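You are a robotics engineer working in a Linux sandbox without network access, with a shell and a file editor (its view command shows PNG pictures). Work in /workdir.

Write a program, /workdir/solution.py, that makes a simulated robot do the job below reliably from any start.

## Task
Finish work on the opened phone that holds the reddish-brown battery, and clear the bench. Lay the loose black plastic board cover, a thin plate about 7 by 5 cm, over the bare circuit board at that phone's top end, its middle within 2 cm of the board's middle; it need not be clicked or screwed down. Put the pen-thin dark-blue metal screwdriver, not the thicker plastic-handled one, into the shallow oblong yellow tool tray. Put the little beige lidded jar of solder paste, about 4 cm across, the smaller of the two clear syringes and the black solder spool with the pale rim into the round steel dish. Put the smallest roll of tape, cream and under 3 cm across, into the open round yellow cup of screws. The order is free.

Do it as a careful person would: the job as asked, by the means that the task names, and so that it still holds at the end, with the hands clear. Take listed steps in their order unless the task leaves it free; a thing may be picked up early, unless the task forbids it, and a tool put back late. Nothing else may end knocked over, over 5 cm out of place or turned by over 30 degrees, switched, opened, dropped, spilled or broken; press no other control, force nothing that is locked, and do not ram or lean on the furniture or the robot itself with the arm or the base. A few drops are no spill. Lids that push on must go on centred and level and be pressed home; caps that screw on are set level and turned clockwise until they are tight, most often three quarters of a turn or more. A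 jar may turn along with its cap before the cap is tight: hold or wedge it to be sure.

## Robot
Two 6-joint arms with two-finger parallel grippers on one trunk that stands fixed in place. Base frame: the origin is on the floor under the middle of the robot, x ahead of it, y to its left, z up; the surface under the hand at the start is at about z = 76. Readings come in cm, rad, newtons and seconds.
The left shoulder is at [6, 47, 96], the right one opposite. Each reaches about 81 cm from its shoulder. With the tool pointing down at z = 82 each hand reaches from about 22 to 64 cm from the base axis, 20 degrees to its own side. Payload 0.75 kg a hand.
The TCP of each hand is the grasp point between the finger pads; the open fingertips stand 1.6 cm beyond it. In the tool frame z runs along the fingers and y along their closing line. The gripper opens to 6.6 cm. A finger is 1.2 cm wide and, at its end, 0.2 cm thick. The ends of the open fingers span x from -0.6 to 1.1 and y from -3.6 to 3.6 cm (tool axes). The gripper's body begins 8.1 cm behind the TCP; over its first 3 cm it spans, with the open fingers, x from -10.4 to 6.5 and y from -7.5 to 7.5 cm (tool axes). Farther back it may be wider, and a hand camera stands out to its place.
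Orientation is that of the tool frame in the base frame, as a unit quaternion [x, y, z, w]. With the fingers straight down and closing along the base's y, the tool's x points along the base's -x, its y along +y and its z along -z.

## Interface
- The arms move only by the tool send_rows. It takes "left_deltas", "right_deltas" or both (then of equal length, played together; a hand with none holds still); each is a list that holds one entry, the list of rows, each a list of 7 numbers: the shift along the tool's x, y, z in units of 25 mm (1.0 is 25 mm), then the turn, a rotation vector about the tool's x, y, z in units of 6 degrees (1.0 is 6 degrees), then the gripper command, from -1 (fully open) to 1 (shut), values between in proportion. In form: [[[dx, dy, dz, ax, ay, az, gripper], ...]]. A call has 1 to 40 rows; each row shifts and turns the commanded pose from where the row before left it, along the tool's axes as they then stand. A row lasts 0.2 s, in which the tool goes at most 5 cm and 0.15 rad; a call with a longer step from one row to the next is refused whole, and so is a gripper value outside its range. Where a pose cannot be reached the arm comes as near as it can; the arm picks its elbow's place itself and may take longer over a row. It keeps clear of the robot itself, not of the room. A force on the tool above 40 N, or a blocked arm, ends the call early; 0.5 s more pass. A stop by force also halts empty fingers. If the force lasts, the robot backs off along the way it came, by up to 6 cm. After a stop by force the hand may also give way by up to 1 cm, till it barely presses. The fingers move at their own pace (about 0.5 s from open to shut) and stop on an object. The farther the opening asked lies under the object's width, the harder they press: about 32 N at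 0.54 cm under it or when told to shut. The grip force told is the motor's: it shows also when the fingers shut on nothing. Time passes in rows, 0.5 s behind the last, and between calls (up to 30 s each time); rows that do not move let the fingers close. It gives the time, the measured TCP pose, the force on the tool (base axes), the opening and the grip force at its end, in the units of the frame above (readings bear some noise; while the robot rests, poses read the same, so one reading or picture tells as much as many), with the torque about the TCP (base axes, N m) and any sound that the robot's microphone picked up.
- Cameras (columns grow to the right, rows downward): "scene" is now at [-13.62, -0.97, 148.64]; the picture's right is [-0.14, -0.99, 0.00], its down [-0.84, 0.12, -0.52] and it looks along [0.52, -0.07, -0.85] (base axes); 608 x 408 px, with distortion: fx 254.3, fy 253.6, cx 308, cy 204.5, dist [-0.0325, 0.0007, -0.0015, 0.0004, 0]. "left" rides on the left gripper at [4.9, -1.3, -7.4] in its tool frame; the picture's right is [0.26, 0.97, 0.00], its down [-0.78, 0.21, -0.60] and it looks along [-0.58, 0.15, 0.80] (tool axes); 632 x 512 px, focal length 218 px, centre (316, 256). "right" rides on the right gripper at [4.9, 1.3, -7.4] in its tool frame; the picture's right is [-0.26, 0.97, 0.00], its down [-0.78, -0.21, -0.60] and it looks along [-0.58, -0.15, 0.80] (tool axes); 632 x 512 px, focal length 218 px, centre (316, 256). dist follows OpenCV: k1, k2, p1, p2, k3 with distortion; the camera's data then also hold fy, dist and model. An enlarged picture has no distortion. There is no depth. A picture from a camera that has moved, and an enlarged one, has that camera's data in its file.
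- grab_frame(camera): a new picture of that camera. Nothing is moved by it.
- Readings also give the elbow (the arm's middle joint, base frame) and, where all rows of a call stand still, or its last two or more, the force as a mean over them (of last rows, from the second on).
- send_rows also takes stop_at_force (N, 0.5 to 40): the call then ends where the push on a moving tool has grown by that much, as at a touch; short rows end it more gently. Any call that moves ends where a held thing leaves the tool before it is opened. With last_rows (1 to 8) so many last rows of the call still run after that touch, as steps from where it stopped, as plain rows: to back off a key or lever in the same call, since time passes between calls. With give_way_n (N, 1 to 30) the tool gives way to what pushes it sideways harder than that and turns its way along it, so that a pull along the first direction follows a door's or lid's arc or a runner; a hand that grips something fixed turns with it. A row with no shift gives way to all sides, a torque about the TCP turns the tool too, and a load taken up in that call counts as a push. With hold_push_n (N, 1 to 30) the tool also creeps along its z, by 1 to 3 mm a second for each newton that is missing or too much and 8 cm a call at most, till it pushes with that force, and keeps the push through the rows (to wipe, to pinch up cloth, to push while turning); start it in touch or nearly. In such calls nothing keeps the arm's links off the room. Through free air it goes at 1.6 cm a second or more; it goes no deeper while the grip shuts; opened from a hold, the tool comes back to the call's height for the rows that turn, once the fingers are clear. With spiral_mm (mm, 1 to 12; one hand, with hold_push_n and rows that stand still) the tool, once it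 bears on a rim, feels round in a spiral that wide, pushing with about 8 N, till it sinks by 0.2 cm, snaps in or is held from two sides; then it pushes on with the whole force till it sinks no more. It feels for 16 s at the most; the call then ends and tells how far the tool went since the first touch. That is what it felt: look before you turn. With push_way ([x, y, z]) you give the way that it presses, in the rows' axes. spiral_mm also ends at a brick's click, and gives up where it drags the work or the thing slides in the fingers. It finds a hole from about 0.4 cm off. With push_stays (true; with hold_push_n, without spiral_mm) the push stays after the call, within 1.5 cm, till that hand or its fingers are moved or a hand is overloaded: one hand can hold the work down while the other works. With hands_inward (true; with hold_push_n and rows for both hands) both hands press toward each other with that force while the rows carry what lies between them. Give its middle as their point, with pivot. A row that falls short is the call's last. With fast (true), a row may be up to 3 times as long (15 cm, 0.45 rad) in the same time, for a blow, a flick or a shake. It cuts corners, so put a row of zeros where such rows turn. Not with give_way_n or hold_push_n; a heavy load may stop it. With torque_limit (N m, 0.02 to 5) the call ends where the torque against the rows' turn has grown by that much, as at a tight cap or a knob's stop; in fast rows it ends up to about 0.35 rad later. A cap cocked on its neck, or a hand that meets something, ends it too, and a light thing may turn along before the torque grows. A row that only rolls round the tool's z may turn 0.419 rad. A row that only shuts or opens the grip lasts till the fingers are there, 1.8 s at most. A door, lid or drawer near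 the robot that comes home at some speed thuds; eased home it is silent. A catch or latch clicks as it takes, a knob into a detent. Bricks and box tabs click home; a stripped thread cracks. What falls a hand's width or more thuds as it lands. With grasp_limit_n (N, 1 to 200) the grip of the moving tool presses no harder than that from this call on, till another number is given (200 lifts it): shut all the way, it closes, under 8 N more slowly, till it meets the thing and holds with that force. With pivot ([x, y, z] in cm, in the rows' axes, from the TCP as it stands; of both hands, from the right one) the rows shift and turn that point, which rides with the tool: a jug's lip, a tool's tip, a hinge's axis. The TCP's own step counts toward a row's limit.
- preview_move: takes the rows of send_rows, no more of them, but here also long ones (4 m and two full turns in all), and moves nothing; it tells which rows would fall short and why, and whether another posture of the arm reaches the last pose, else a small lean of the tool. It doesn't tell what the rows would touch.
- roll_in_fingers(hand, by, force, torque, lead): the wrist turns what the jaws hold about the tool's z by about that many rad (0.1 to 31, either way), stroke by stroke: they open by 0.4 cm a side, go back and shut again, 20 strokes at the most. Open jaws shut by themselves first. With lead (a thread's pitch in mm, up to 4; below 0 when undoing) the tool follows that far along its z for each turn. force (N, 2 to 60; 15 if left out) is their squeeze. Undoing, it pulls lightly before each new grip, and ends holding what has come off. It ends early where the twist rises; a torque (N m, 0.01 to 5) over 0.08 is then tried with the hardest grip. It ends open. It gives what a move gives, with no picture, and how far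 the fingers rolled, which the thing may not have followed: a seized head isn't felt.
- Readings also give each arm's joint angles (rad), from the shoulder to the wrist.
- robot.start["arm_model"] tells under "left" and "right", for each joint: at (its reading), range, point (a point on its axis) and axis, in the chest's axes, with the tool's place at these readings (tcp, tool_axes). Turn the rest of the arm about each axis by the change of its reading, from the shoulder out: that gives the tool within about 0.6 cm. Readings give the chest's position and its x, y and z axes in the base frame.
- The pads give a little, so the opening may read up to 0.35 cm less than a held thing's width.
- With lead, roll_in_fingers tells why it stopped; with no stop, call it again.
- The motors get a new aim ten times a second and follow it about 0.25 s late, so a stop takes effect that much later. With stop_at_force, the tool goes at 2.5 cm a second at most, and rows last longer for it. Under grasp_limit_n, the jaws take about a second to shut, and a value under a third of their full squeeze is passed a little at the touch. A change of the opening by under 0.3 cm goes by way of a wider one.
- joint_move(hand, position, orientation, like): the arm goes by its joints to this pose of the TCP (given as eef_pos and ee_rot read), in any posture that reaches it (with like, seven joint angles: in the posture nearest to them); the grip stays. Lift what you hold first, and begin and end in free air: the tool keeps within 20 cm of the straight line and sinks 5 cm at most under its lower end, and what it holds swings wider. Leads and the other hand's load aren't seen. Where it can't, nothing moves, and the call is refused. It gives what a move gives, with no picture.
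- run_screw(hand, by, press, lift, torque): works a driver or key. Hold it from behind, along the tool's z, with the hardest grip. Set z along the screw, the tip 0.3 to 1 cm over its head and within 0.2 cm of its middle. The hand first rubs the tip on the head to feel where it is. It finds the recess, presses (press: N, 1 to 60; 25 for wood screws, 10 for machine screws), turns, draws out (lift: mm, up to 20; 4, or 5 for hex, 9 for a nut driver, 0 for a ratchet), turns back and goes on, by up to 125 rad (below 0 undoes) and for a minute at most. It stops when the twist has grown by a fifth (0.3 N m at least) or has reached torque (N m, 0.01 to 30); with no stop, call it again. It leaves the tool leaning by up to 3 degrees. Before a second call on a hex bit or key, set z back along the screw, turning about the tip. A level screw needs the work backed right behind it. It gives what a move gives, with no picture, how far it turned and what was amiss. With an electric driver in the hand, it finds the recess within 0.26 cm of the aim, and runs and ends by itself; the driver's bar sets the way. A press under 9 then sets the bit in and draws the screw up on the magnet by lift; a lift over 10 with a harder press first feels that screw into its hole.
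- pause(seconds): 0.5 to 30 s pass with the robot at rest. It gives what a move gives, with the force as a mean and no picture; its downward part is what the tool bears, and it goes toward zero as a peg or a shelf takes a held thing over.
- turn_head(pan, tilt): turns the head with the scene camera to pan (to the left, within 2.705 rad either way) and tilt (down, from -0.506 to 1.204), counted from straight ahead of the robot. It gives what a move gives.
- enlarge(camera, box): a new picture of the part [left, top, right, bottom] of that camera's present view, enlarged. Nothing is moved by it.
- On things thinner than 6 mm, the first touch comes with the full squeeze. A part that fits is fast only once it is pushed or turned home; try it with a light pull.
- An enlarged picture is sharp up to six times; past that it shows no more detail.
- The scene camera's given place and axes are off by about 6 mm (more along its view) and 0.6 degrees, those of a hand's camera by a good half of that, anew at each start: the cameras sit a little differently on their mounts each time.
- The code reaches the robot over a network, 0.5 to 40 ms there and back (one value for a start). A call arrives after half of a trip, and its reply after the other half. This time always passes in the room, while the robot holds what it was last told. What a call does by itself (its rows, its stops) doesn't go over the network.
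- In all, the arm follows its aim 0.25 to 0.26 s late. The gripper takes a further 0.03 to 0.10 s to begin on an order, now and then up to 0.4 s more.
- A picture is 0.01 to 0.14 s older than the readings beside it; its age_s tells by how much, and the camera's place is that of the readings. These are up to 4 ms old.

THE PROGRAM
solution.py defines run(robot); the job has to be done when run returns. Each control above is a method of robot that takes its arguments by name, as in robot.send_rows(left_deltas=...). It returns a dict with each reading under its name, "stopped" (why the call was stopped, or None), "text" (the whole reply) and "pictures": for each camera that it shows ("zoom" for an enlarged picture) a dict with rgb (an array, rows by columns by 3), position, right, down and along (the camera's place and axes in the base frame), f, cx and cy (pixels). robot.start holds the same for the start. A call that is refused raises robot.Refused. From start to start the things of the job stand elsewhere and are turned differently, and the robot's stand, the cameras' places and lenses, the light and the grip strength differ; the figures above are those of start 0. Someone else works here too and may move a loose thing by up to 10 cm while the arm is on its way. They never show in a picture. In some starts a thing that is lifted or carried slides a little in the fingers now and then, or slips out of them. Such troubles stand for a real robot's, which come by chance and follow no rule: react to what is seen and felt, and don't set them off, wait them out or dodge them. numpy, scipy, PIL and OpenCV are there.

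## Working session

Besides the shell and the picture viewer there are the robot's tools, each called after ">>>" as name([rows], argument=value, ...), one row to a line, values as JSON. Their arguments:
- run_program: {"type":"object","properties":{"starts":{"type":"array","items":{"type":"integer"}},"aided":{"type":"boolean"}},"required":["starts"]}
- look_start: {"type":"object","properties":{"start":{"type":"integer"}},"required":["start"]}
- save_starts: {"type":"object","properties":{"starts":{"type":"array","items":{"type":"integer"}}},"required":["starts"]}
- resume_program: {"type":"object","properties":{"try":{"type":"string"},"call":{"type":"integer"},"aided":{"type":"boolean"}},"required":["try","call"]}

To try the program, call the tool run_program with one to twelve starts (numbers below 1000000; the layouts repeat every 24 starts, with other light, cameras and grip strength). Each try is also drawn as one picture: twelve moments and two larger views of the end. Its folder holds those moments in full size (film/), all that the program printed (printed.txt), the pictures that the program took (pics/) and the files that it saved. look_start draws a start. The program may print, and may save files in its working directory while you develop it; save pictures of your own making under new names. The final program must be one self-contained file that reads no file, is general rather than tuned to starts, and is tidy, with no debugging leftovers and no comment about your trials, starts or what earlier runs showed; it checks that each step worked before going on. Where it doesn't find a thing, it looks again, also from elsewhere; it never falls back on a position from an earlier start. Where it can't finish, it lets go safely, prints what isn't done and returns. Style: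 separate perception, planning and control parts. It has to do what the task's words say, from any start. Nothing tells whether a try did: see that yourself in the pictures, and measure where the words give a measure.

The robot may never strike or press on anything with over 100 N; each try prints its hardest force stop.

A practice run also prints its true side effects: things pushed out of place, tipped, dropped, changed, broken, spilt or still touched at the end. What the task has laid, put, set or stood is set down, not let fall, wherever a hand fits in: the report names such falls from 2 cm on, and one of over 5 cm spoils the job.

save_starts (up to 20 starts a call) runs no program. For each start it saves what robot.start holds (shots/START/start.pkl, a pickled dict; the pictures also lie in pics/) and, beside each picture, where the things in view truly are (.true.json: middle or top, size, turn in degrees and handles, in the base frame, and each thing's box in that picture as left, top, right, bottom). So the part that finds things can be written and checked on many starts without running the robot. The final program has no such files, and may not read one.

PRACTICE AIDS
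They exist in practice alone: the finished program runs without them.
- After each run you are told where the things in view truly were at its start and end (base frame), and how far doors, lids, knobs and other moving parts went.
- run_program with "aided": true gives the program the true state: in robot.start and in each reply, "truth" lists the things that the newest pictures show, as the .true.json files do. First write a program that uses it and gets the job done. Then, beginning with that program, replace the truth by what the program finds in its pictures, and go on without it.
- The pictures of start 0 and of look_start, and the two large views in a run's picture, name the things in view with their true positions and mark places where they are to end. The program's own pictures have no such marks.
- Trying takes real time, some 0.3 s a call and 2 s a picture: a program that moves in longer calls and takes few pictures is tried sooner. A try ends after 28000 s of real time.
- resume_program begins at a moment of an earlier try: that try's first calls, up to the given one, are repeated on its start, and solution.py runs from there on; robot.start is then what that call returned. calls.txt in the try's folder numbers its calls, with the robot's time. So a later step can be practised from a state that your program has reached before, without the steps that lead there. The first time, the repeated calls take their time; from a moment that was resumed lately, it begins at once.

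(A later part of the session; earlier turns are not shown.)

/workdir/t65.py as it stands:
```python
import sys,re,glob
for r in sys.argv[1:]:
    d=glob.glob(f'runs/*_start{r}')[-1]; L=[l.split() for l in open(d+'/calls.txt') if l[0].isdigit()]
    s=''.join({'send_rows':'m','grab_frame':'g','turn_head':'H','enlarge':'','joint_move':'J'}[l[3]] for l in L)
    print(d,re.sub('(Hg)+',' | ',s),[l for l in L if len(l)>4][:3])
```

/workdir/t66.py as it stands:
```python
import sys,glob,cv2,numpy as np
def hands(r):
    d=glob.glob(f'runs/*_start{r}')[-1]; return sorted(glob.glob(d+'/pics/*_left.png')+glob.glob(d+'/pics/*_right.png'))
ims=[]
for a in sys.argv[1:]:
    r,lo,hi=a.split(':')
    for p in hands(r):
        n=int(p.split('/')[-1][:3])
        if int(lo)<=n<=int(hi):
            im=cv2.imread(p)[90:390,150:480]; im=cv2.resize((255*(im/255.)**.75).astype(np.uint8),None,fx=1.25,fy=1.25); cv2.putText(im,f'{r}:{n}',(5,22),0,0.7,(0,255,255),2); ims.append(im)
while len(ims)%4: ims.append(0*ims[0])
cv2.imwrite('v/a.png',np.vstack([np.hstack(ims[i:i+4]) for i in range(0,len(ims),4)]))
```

```bash
cd /workdir && python3 t66.py 178:131:175 195:129:173; sed -n 1690,1990p solution.py
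```

```text
    """Poses along a way, one for each row, at up to `pace` cm (or 0.04 rad for each) a row."""
    gaps = [pose_gap(here, there) for here, there in zip(way[:-1], way[1:])]
    marks = np.cumsum([0] + [max(distance, angle / 0.04, 1e-6) for distance, angle in gaps])
    poses, done = [], 0.0
    while done < marks[-1]:
        done += min(pace, 0.5 + done, 0.15 + 0.5 * (marks[-1] - done))
        index = min(np.searchsorted(marks, done), len(way) - 1)
        part = min((done - marks[index - 1]) / (marks[index] - marks[index - 1]), 1)
        poses.append(between(way[index - 1], way[index], part))
    return np.array(poses)


def call(robot, control, **arguments):
    """The reply of one of the robot's controls."""
    try:
        return getattr(robot, control)(**arguments)
    except robot.Refused as refusal:
        raise Trouble(f"{control} was refused: {refusal}") from refusal


class Arm:
    """Moves one arm to true poses, in spite of the give and the friction in its joints.

    `nominal` is the arm as its readings have it, `model` the arm as its camera has found it.
    `bias` and `friction` are learnt from where each move in free air leaves the joints.
    """

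    def __init__(self, robot, name):
        start = robot.start
        self.robot, self.name, self.reply = robot, name, start
        chest = pose_of(start["chest position"], np.transpose(start["chest axes"]))
        self.nominal = self.model = ArmModel(start["arm_model"][name], chest)
        self.bias, self.friction = np.zeros(6), FRICTION
        self.grip, self.force = -1.0, 200
        self.command = None

    def reading(self, name):
        return self.reply[f"{self.name}_{name}"]

    @property
    def read_pose(self):
        rotation = Rotation.from_quat(self.reading("ee_rot")).as_matrix()
        return pose_of(self.reading("eef_pos"), rotation)

    @property
    def joints(self):
        return self.nominal.inverse(self.read_pose)[0]

    @property
    def pose(self):
        return self.model.forward(self.joints)[0]

    @property
    def gap(self):
        return self.reading("finger_gap")

    def command_for(self, joints, ways=0):
        """The command that brings the joints to these angles when they come turning these ways."""
        reach = np.linalg.norm((self.nominal.forward(joints)[2] - self.nominal.shoulder)[:2])
        sag = self.bias + [0, -0.00054 * reach, -0.006, 0, 0, 0]
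        return self.nominal.forward(joints + sag + ways * self.friction)[0]

    def take_up_command(self):
        """Gives the arm a known command, which leaves it where it stands."""
        goal = self.command_for(self.joints)
        self.reply = call(self.robot, "joint_move", hand=self.name, position=goal[:3, 3].tolist(),
                          orientation=Rotation.from_matrix(goal[:3, :3]).as_quat().tolist(),
                          like=list(self.reading("joint angles")))
        self.command = goal

    def send(self, commands):
        """Runs a row for each commanded pose, and more rows where they lie far apart."""
        if self.command is None:
            self.take_up_command()
        poses = lines_through(self.command, *commands, stride=3.5)[1:]
        for part in np.array_split(poses, (len(poses) - 1) // 40 + 1):
            steps = np.linalg.inv([self.command, *part[:-1]]) @ part
            rows = np.column_stack([steps[:, :3, 3] / 2.5,
                                    np.degrees(turn_vector(steps[:, :3, :3])) / 6,
                                    np.full(len(steps), self.grip)])
            self.reply = call(self.robot, "send_rows", grasp_limit_n=self.force,
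                              **{f"{self.name}_deltas": [rows.tolist()]})
            self.command = None if self.reply["stopped"] else part[-1]
            if self.reply["stopped"]:
                raise Trouble(f"the {self.name} arm stopped: {self.reply['stopped']}")

    def follow(self, way, pace, touching=False):
        """Goes through true poses at up to `pace` cm a row, starting and ending softly."""
        poses = paced(way, pace)
        if not self.model.reaches(poses):
            raise Trouble(f"the {self.name} hand's way is out of reach")
        held, ways, commands = self.joints, np.zeros(6), []
        for aim in self.model.inverse(poses)[0]:
            turning = np.abs(aim - held) > NEGLIGIBLE
            ways = np.where(turning, np.sign(aim - held), ways)
            if not commands:   # the friction is taken up before the hand sets off
                commands.append(self.command_for(held, ways))
            held = np.where(turning, aim, held)
            commands.append(self.command_for(held, ways))
        self.send(commands)
        if not touching:
            lack = LEARNING * np.abs(ways) * np.clip(held - self.joints, -0.01, 0.01)
            self.bias = self.bias + lack
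            self.friction = np.clip(self.friction + ways * lack, 0.3 * FRICTION, 3 * FRICTION)

    def move(self, *goals, pace=1.0, touching=False):
        self.follow(lines_through(self.pose, *goals, stride=0.5), pace, touching)

    def is_at(self, goal, within):
        distance, angle = pose_gap(self.pose, goal)
        return distance < within and angle < 0.1 * within

    def line_up(self, goal):
        """Brings the hand straight over the goal, at the height that it has."""
        over = shifted(goal, (self.pose[2, 3] - goal[2, 3]) * UP)
        for _ in range(2):
            if not self.is_at(over, 0.25):
                self.move(over)
        if not self.is_at(over, 0.8):
            raise Trouble(f"the {self.name} hand does not get to its goal")

    def lower(self, goal):
        """Goes down to the goal or till it touches; gives how far over the goal it has stayed.

        The last bit is felt out in steps, by which the friction is neither eased nor reversed.
        """
        def height():
            return self.pose[2, 3] - goal[2, 3]

        self.line_up(goal)
        learnt = self.bias, self.friction
        self.move(shifted(goal, 0.8 * UP), pace=SLOW_PACE)
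        if height() > 1.6:
            self.bias, self.friction = learnt
        for _ in range(4):
            before, step = height(), min(height(), 0.45)
            if step > 0.08:
                self.send([shifted(self.command, -part * step * UP) for part in (0.6, 1)])
            if before - height() < step / 3:
                break
        return height()

    def ease(self):
        """Takes the strain off the joints, so that the hand stays put when its load changes."""
        self.send([self.command_for(self.joints)])

    def set_gap(self, gap, force=200):
        if self.command is None:
            self.take_up_command()
        self.grip, self.force = float(np.clip(1 - 2 * gap / WIDEST_GAP, -1, 1)), force
        self.send([self.command] * 2)


class HandCamera:
    """Looks through a hand's camera, and so learns where the arm truly is."""

    def __init__(self, robot, arm):
        self.robot, self.arm = robot, arm
        given = View.of(robot.start["pictures"][arm.name]).pose
        self.mount = self.given_mount = inverse(arm.read_pose) @ given
        self.fixes = []   # joint readings, each with the tool's true pose

    def take(self):
        name = self.arm.name
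        return View.of(call(self.robot, "grab_frame", camera=name)["pictures"][name])

    def calibrate(self):
        views, gaps = [], []
        for gap in (WIDEST_GAP, 4.6, 2.2):
            self.arm.set_gap(gap)
            views.append(self.take().at(self.given_mount))
            gaps.append(self.arm.gap)
        self.mount = calibrate_hand_camera(views, gaps)

    def look(self, survey, load=None):
        """A glance at the bench; `load` is the skin of a held thing, in the tool frame."""
        arm, view = self.arm, self.take()
        joints = arm.nominal.inverse(view.pose @ inverse(self.given_mount))[0]
        masked = without_fingers(view.at(self.mount), arm.gap)
        if load is not None:
            masked = masked.without(load)
        expected = masked.at(arm.model.forward(joints)[0] @ self.mount)
        known = len(self.fixes) >= 2
        view = register(expected, survey, True) if known else None
        view = view or register(expected, survey, False)
        if view is not None and (not known or pose_gap(view.pose, expected.pose)[0] < 2.0):
            self.fixes = self.fixes[-11:] + [(joints, view.pose @ inverse(self.mount))]
            arm.model = arm.nominal.fitted(*map(np.array, zip(*self.fixes)))
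        elif not known:
            raise Trouble(f"the {arm.name} hand's view does not match the bench")
        return Glance(masked.at(arm.model.forward(joints)[0] @ self.mount))


class Head:
    """Takes enlarged pictures from several pans, whose parallax gives depth."""

    def __init__(self, robot):
        self.robot, self.error = robot, None

    def view(self, pan, tilt, area=None):
        """A sharp view of the points of an area, or of all that the camera shows."""
        call(self.robot, "turn_head", pan=pan, tilt=tilt)
        whole = View.of(call(self.robot, "grab_frame", camera="scene")["pictures"]["scene"])
        low, high = bounds = np.array([(0, 0), whole.free.shape[::-1]])
        if area is not None:
            pixels = np.clip(whole.project(area), *bounds)
            low, high = pixels.min(0), pixels.max(0)
        size, tiles = (high - low) / 2, []
        for cell in np.ndindex(2, 2):
            box = np.clip([low + size * cell - 3, low + size * cell + size + 3], *bounds)
            box = np.rint(box).astype(int).ravel().tolist()
            tiles.append(call(self.robot, "enlarge", camera="scene", box=box)["pictures"]["zoom"])
        return View.mosaic([View.of(tile) for tile in tiles])

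    def bench_pair(self, pans=(0.55, -0.55), tilt=0.93):
        area = [[x, y, BENCH_Z] for x in (22, 65) for y in (-30, 30)]
        return [self.view(pan, tilt, area) for pan in pans]

    def room_pairs(self, pan=0.0):
        views = [self.view(pan + aside, 0.62) for aside in (0.75, 0.0, -0.75)]
        return [views[:2], views[1:]]

    def calibrated(self, pair):
        return [view.nudged(self.error) for view in pair]

    def room(self, pairs):
        """The points of the room."""
        points = np.concatenate([room_points(*self.calibrated(pair)) for pair in pairs])
        return without_strays(points, 1.0, 40)

    def first_look(self):
        """The room and a survey of the bench; the camera is calibrated by the views of both."""
        room, bench = self.room_pairs(), self.bench_pair()
        self.error = calibrate_head([bench, *room])
        return self.room(room), Survey(*self.calibrated(bench))

    def survey(self, first, *aim):
        """A later survey than the first one."""
        return Survey(*self.calibrated(self.bench_pair(*aim)), first)


# ======================================================================================
# Control: bringing one thing to its place
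# ======================================================================================

class Transfer:
    """One try at carrying out a plan.

    `missed` lists the sightings by the head that a hand's camera has failed to confirm.
    """

    def __init__(self, plan, planner, camera, missed):
        self.plan, self.planner, self.camera, self.missed = plan, planner, camera, missed
        self.arm, self.kind = plan.arm, plan.thing.kind
        self.grip = GRIPS[self.kind]
        self.hold = None      # the thing's pose in the tool frame, once it is held
        self.laid = None      # the thing where it was set down
        self.aim = plan.pick.tool   # the planned pose that the hand is making for

    def run(self):
        self.approach()
        try:
            way = self.pick_up()
            try:
                self.bring_over(way)
                self.set_down()
            except Trouble:
                self.put_back(way)
                raise
        finally:
            self.withdraw()

    def look(self):
        load = None if self.hold is None else carry(self.hold, skin(self.kind))
        return self.camera.look(self.planner.survey, load)

    def checked(self, glance, thing):
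        """The thing as the glance shows it; the head's word counts if it has said so twice."""
        seen = glance.confirm(thing)
        if seen is None and not any(thing.is_near(other, 0.5) for other in self.missed):
            self.missed.append(thing)
            raise Trouble(f"the {thing.kind.name} is no longer where it was")
        return seen or thing

    def holds(self):
        return self.grip.fits(self.arm.gap)

    def approach(self):
        hover = shifted(self.plan.pick.tool, HOVER * UP)
        way, clear = self.planner.free_way(self.arm.model, self.arm.pose, hover)
        if not clear:
            raise Blocked(f"the {self.arm.name} hand has no clear way to the {self.kind.name}")
        self.arm.set_gap(self.grip.opening)
        self.arm.follow(way, FREE_PACE)

    def pick_up(self):
        """Grips the thing; gives the way along which to carry it."""
        arm, thing = self.arm, self.plan.thing
        seen = self.checked(self.look(), thing)
        correction = seen.pose @ inverse(thing.pose)
        goal = correction @ self.plan.pick.tool
```

View /workdir/v/a.png

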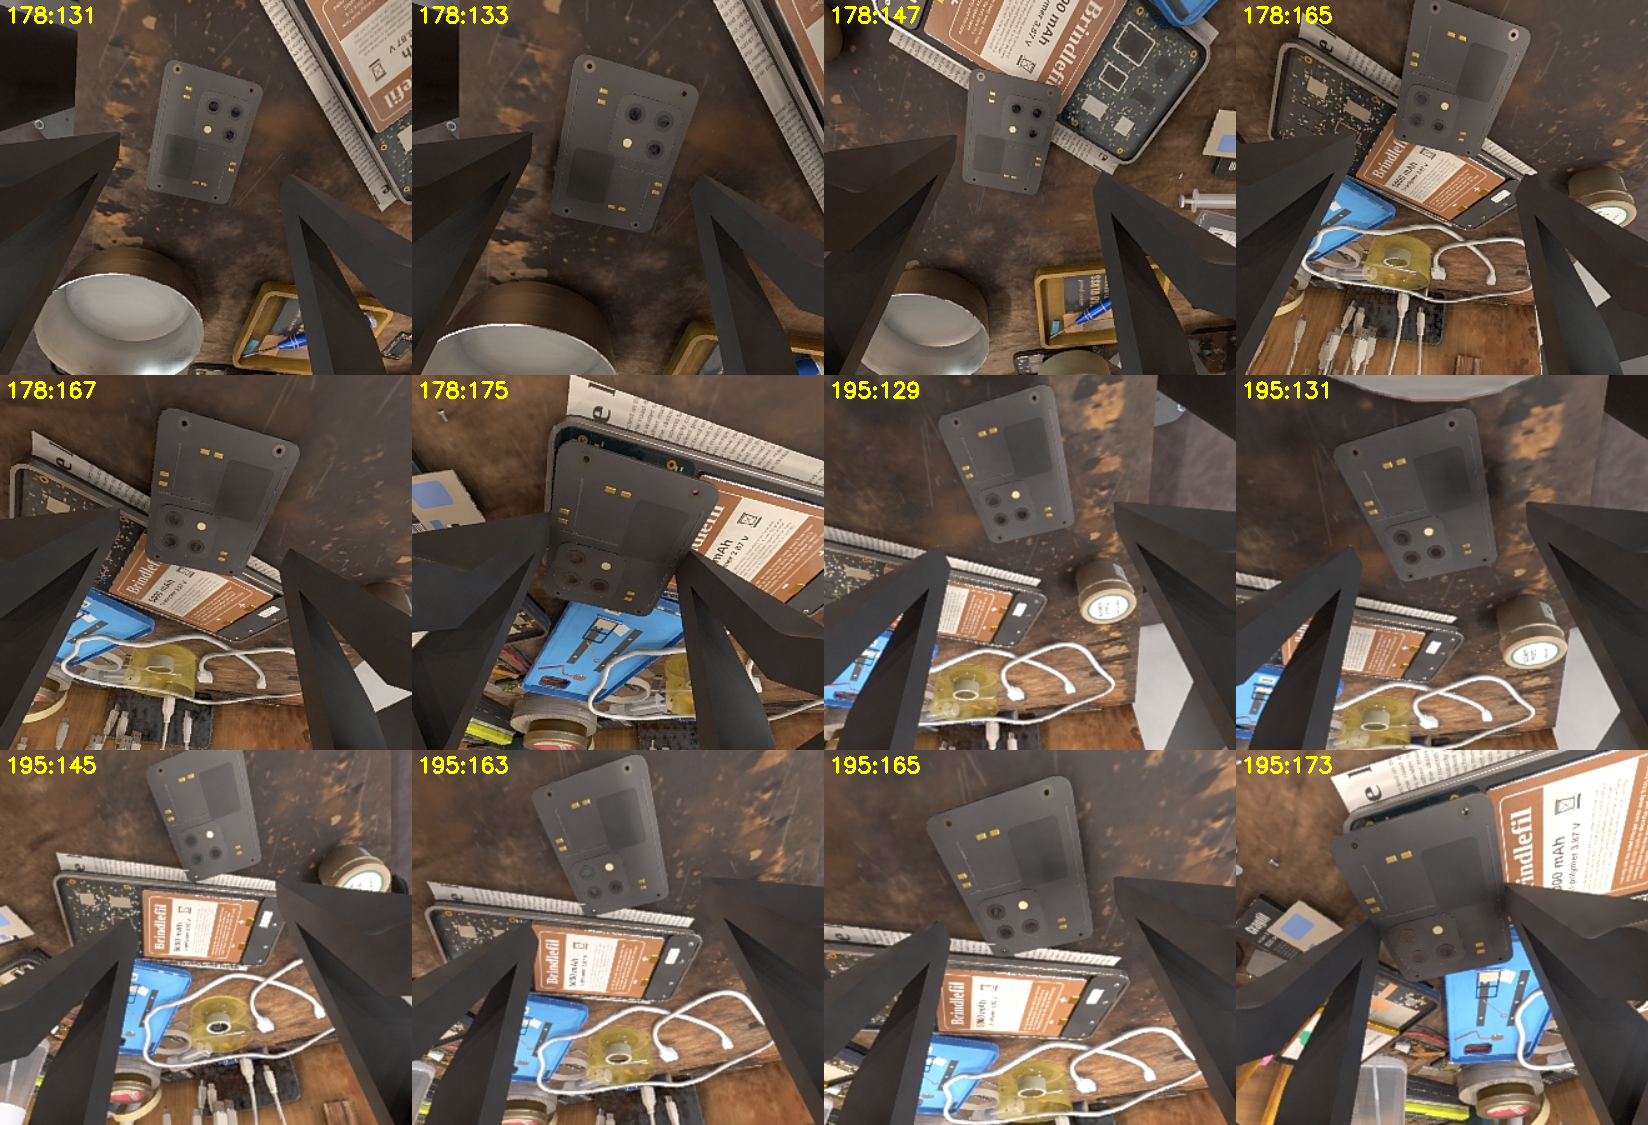

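```bash
cd /workdir && python3 - <<'E'
import glob,json,cv2,numpy as np
ims=[]
for s in (172,173,175,176,177,178,179,191,195,199):
    d=glob.glob(f'runs/*_start{s}')[-1]
    z=sorted(glob.glob(d+'/pics/*zoom.png'))[-4:]
    t=[cv2.resize(cv2.imread(p),(400,300),interpolation=cv2.INTER_AREA) for p in z]
    im=np.hstack([np.vstack(t[:2]),np.vstack(t[2:])])[110:560,40:700]
    im=np.ascontiguousarray(im); cv2.putText(im,str(s),(5,26),0,0.9,(0,255,255),2); ims.append(im)
while len(ims)%3: ims.append(0*ims[0])
cv2.imwrite('v/end.png',np.vstack([np.hstack(ims[i:i+3]) for i in range(0,len(ims),3)]))
E
md5sum solution.py; grep -nE "^(import|from) " solution.py; grep -nEi "open\(|imread|imwrite|np\.(load|save)|pickle|truth|print\(|sleep|trial|debug|TODO" solution.py; python3 t65.py 172 173 175 176 | cut -c1-230
```

```text
ff841b4f858b94101b9489a69719b941  solution.py
11:from contextlib import suppress
12:from copy import copy
13:from dataclasses import dataclass, replace
14:from functools import cached_property, partial
15:from itertools import product
17:import cv2
18:import numpy as np
19:from scipy import ndimage
20:from scipy.optimize import least_squares
21:from scipy.spatial.transform import Rotation
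343:        def misfit(trial):
344:            return np.concatenate([pair_misfit(left.nudged(trial), right.nudged(trial), *pixels)
470:        """Edge strength (0 to 1) of short pieces, given as (trials, count, 2 ends, 3)."""
496:        trials = best + np.stack(np.meshgrid(*axes, indexing="ij"), -1).reshape(-1, len(best))
497:        parts = np.array_split(trials, len(trials) // 500 + 1)
499:        best = trials[np.argmax(scores)]
765:        def score(trials):
766:            changes = trials @ freedoms
2184:            print(f"Not done: the {kind.name} to the {TARGETS[kind].name} ({why}).")
2186:            print("All six things are in their places.")
2194:        print(f"The work had to end: {trouble}.")
runs/038_start172 JmgmgmgmJmgmgmgm | mmgmgmmmmmmgmmmmmmgm | mmgmgmmmmmmgmmmmmmmmgm | mmgmgmmmmmmgmmmmmmmmgm | mmgmgmmmmmmmgmmmmmmmmmgm | mmgmgmmmmmmgmmmmmmgm | mmgmgmmmmmmmgmmmmmmmmgm |  []
runs/038_start173 JmgmgmgmJmgmgmgm | mmgmgmmmmmmmmgmmmmmmgm | mmgmgmmmmmmgmmmmmmmgm | mmgmgmmmmmmgmmmmmmmmgm | mmgmgmmmmmmgmmmmmmgm | mmgmgmmmmmmgmmmmmmmgm | mmgmgmmmmmmmgmmmmmmmgm |  []
runs/038_start175 JmgmgmgmJmgmgmgm | mmgmgmmmmmmgmmmmmmgm | mmgmgmmmmmmmmgmmmmmmmgm | mmgmgmmmmmmgmmmmmmgm | mmgmgmmmmmmmmgmmmmmmmmgm | mmgmgmmmmmmgmmmmmmgm | mmgmgmmmmmgmmmmmmgm |  []
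runs/038_start176 JmgmgmgmJmgmgmgm | mmgmgmmmmmmgmmmmmmgm | mmgmgmmmmmmmgmmmmmmmmgm | mmgmgmmmmmmgmmmmmgm | mmgmgmgm | mmgmgmmmmmmmmmgmmmmmmmgm | mmgmgmmmmmgmmmmmmmgm | mmgmgmmmmmmmmgmmmmmmmgm |  []
```

View /workdir/v/end.png

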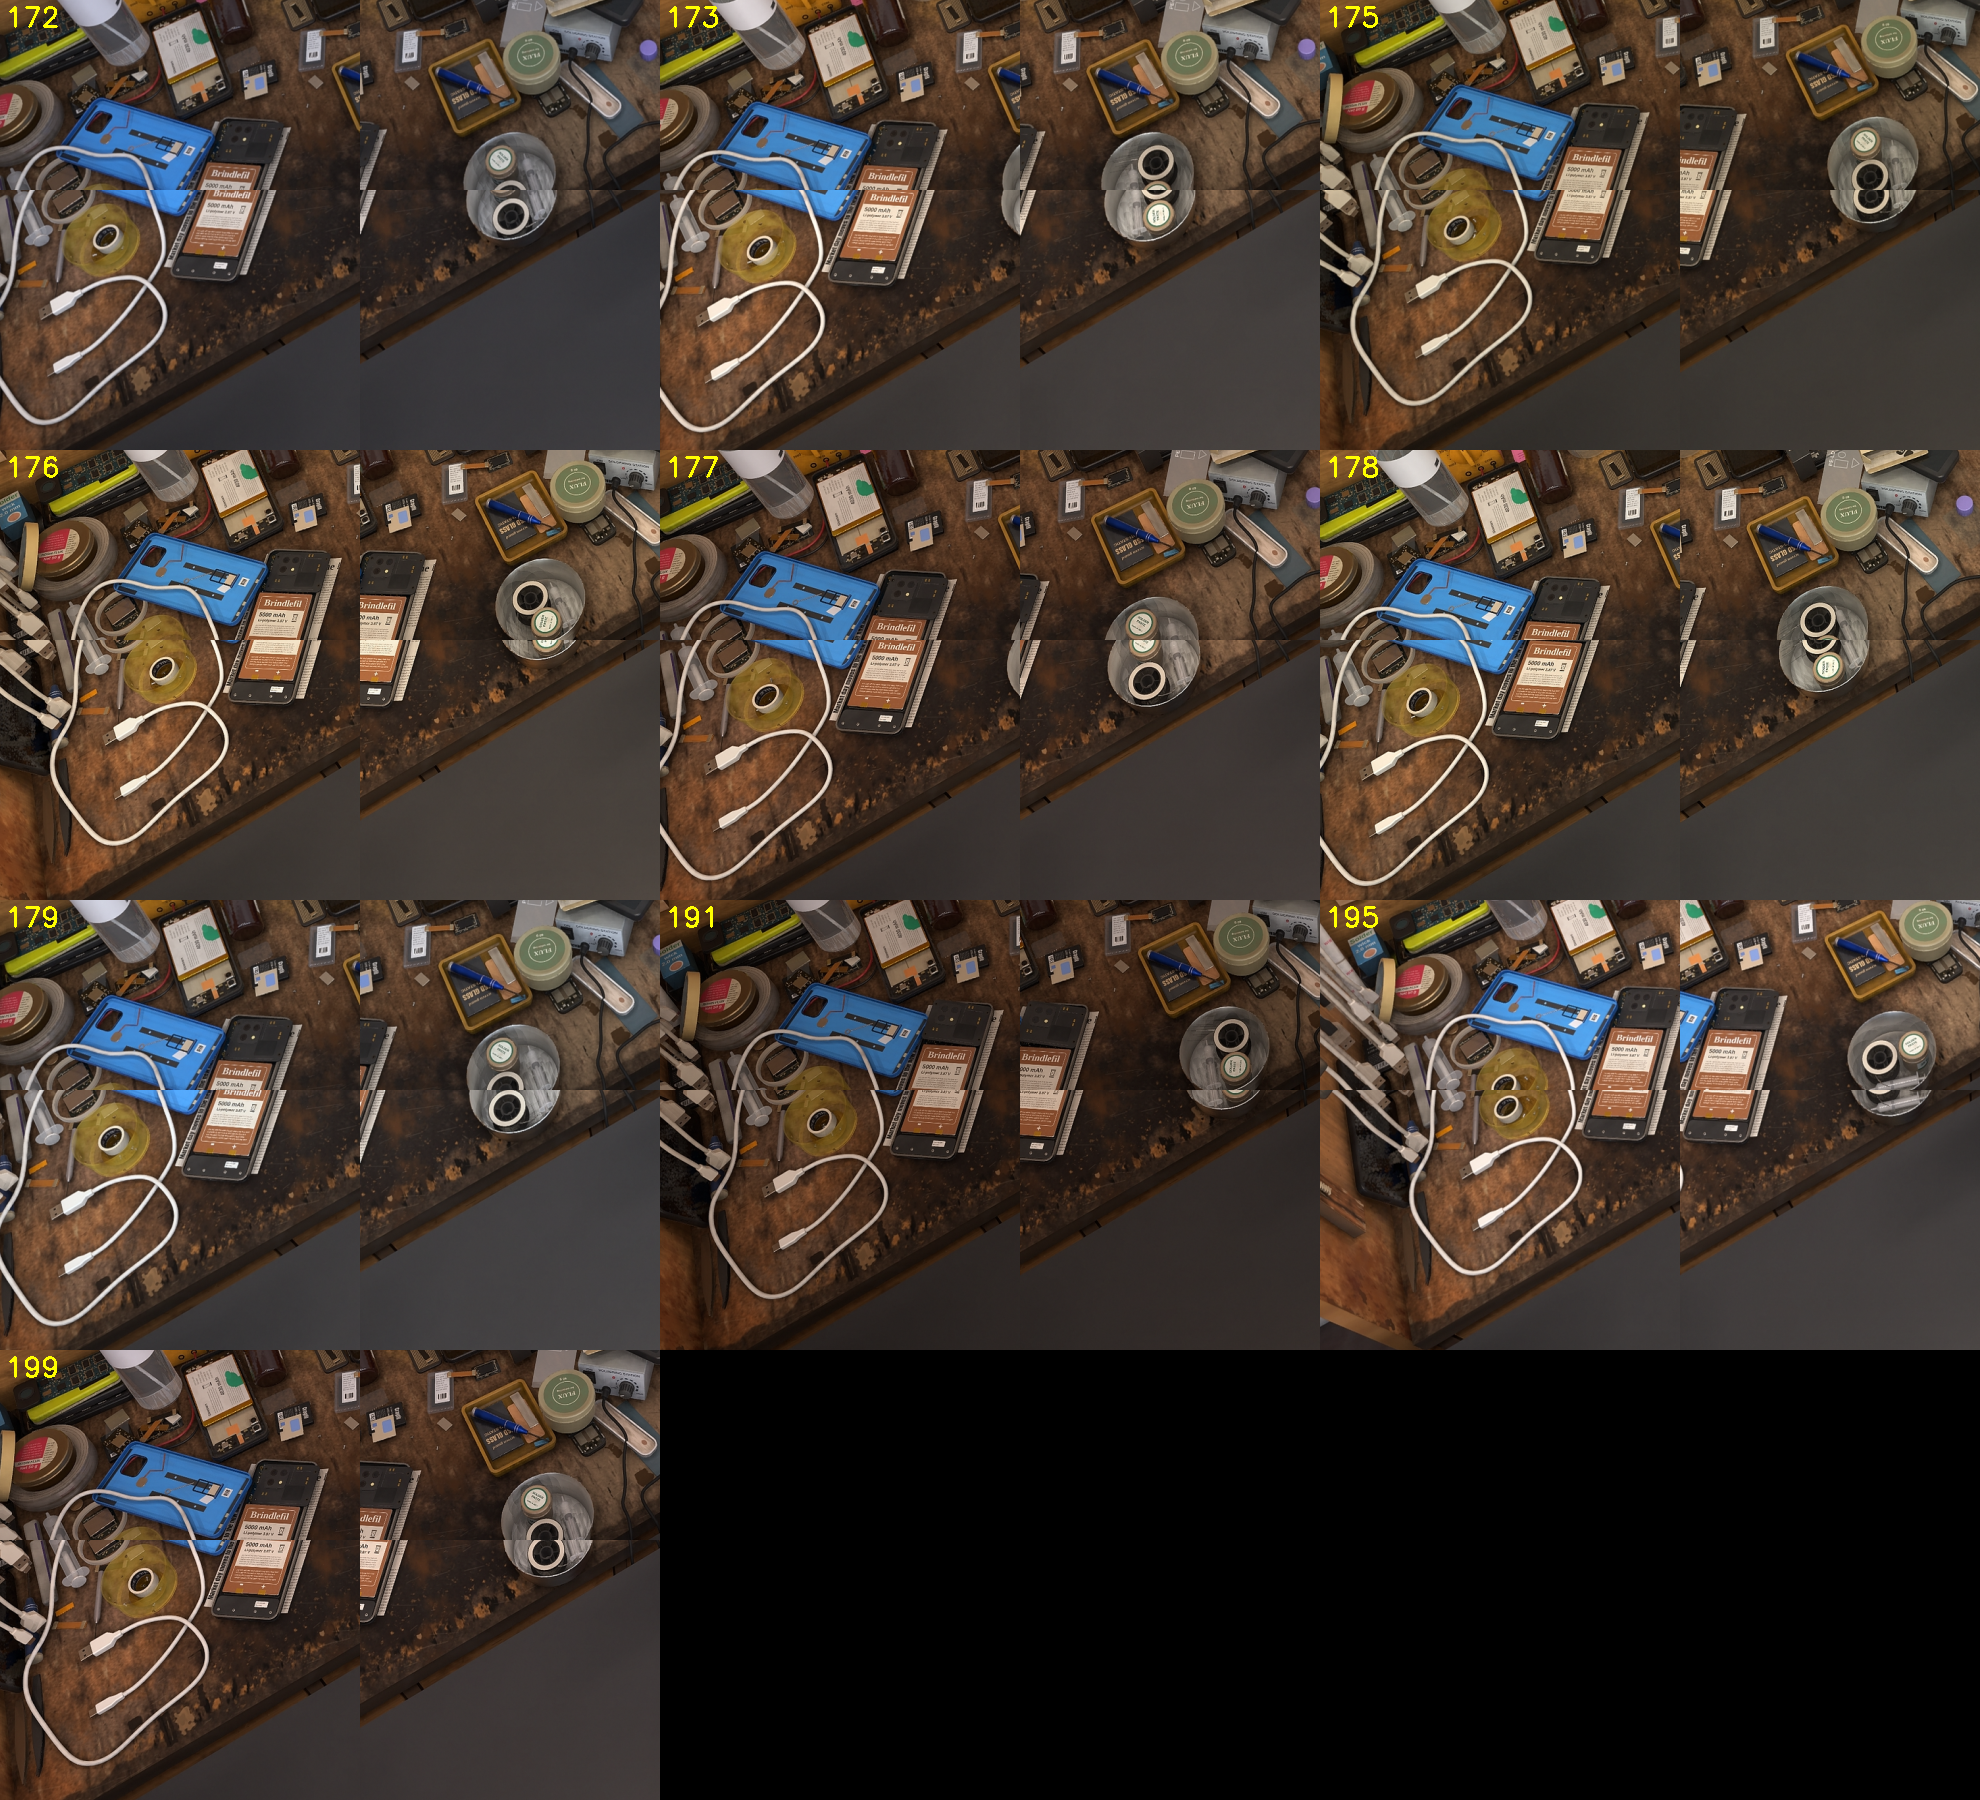

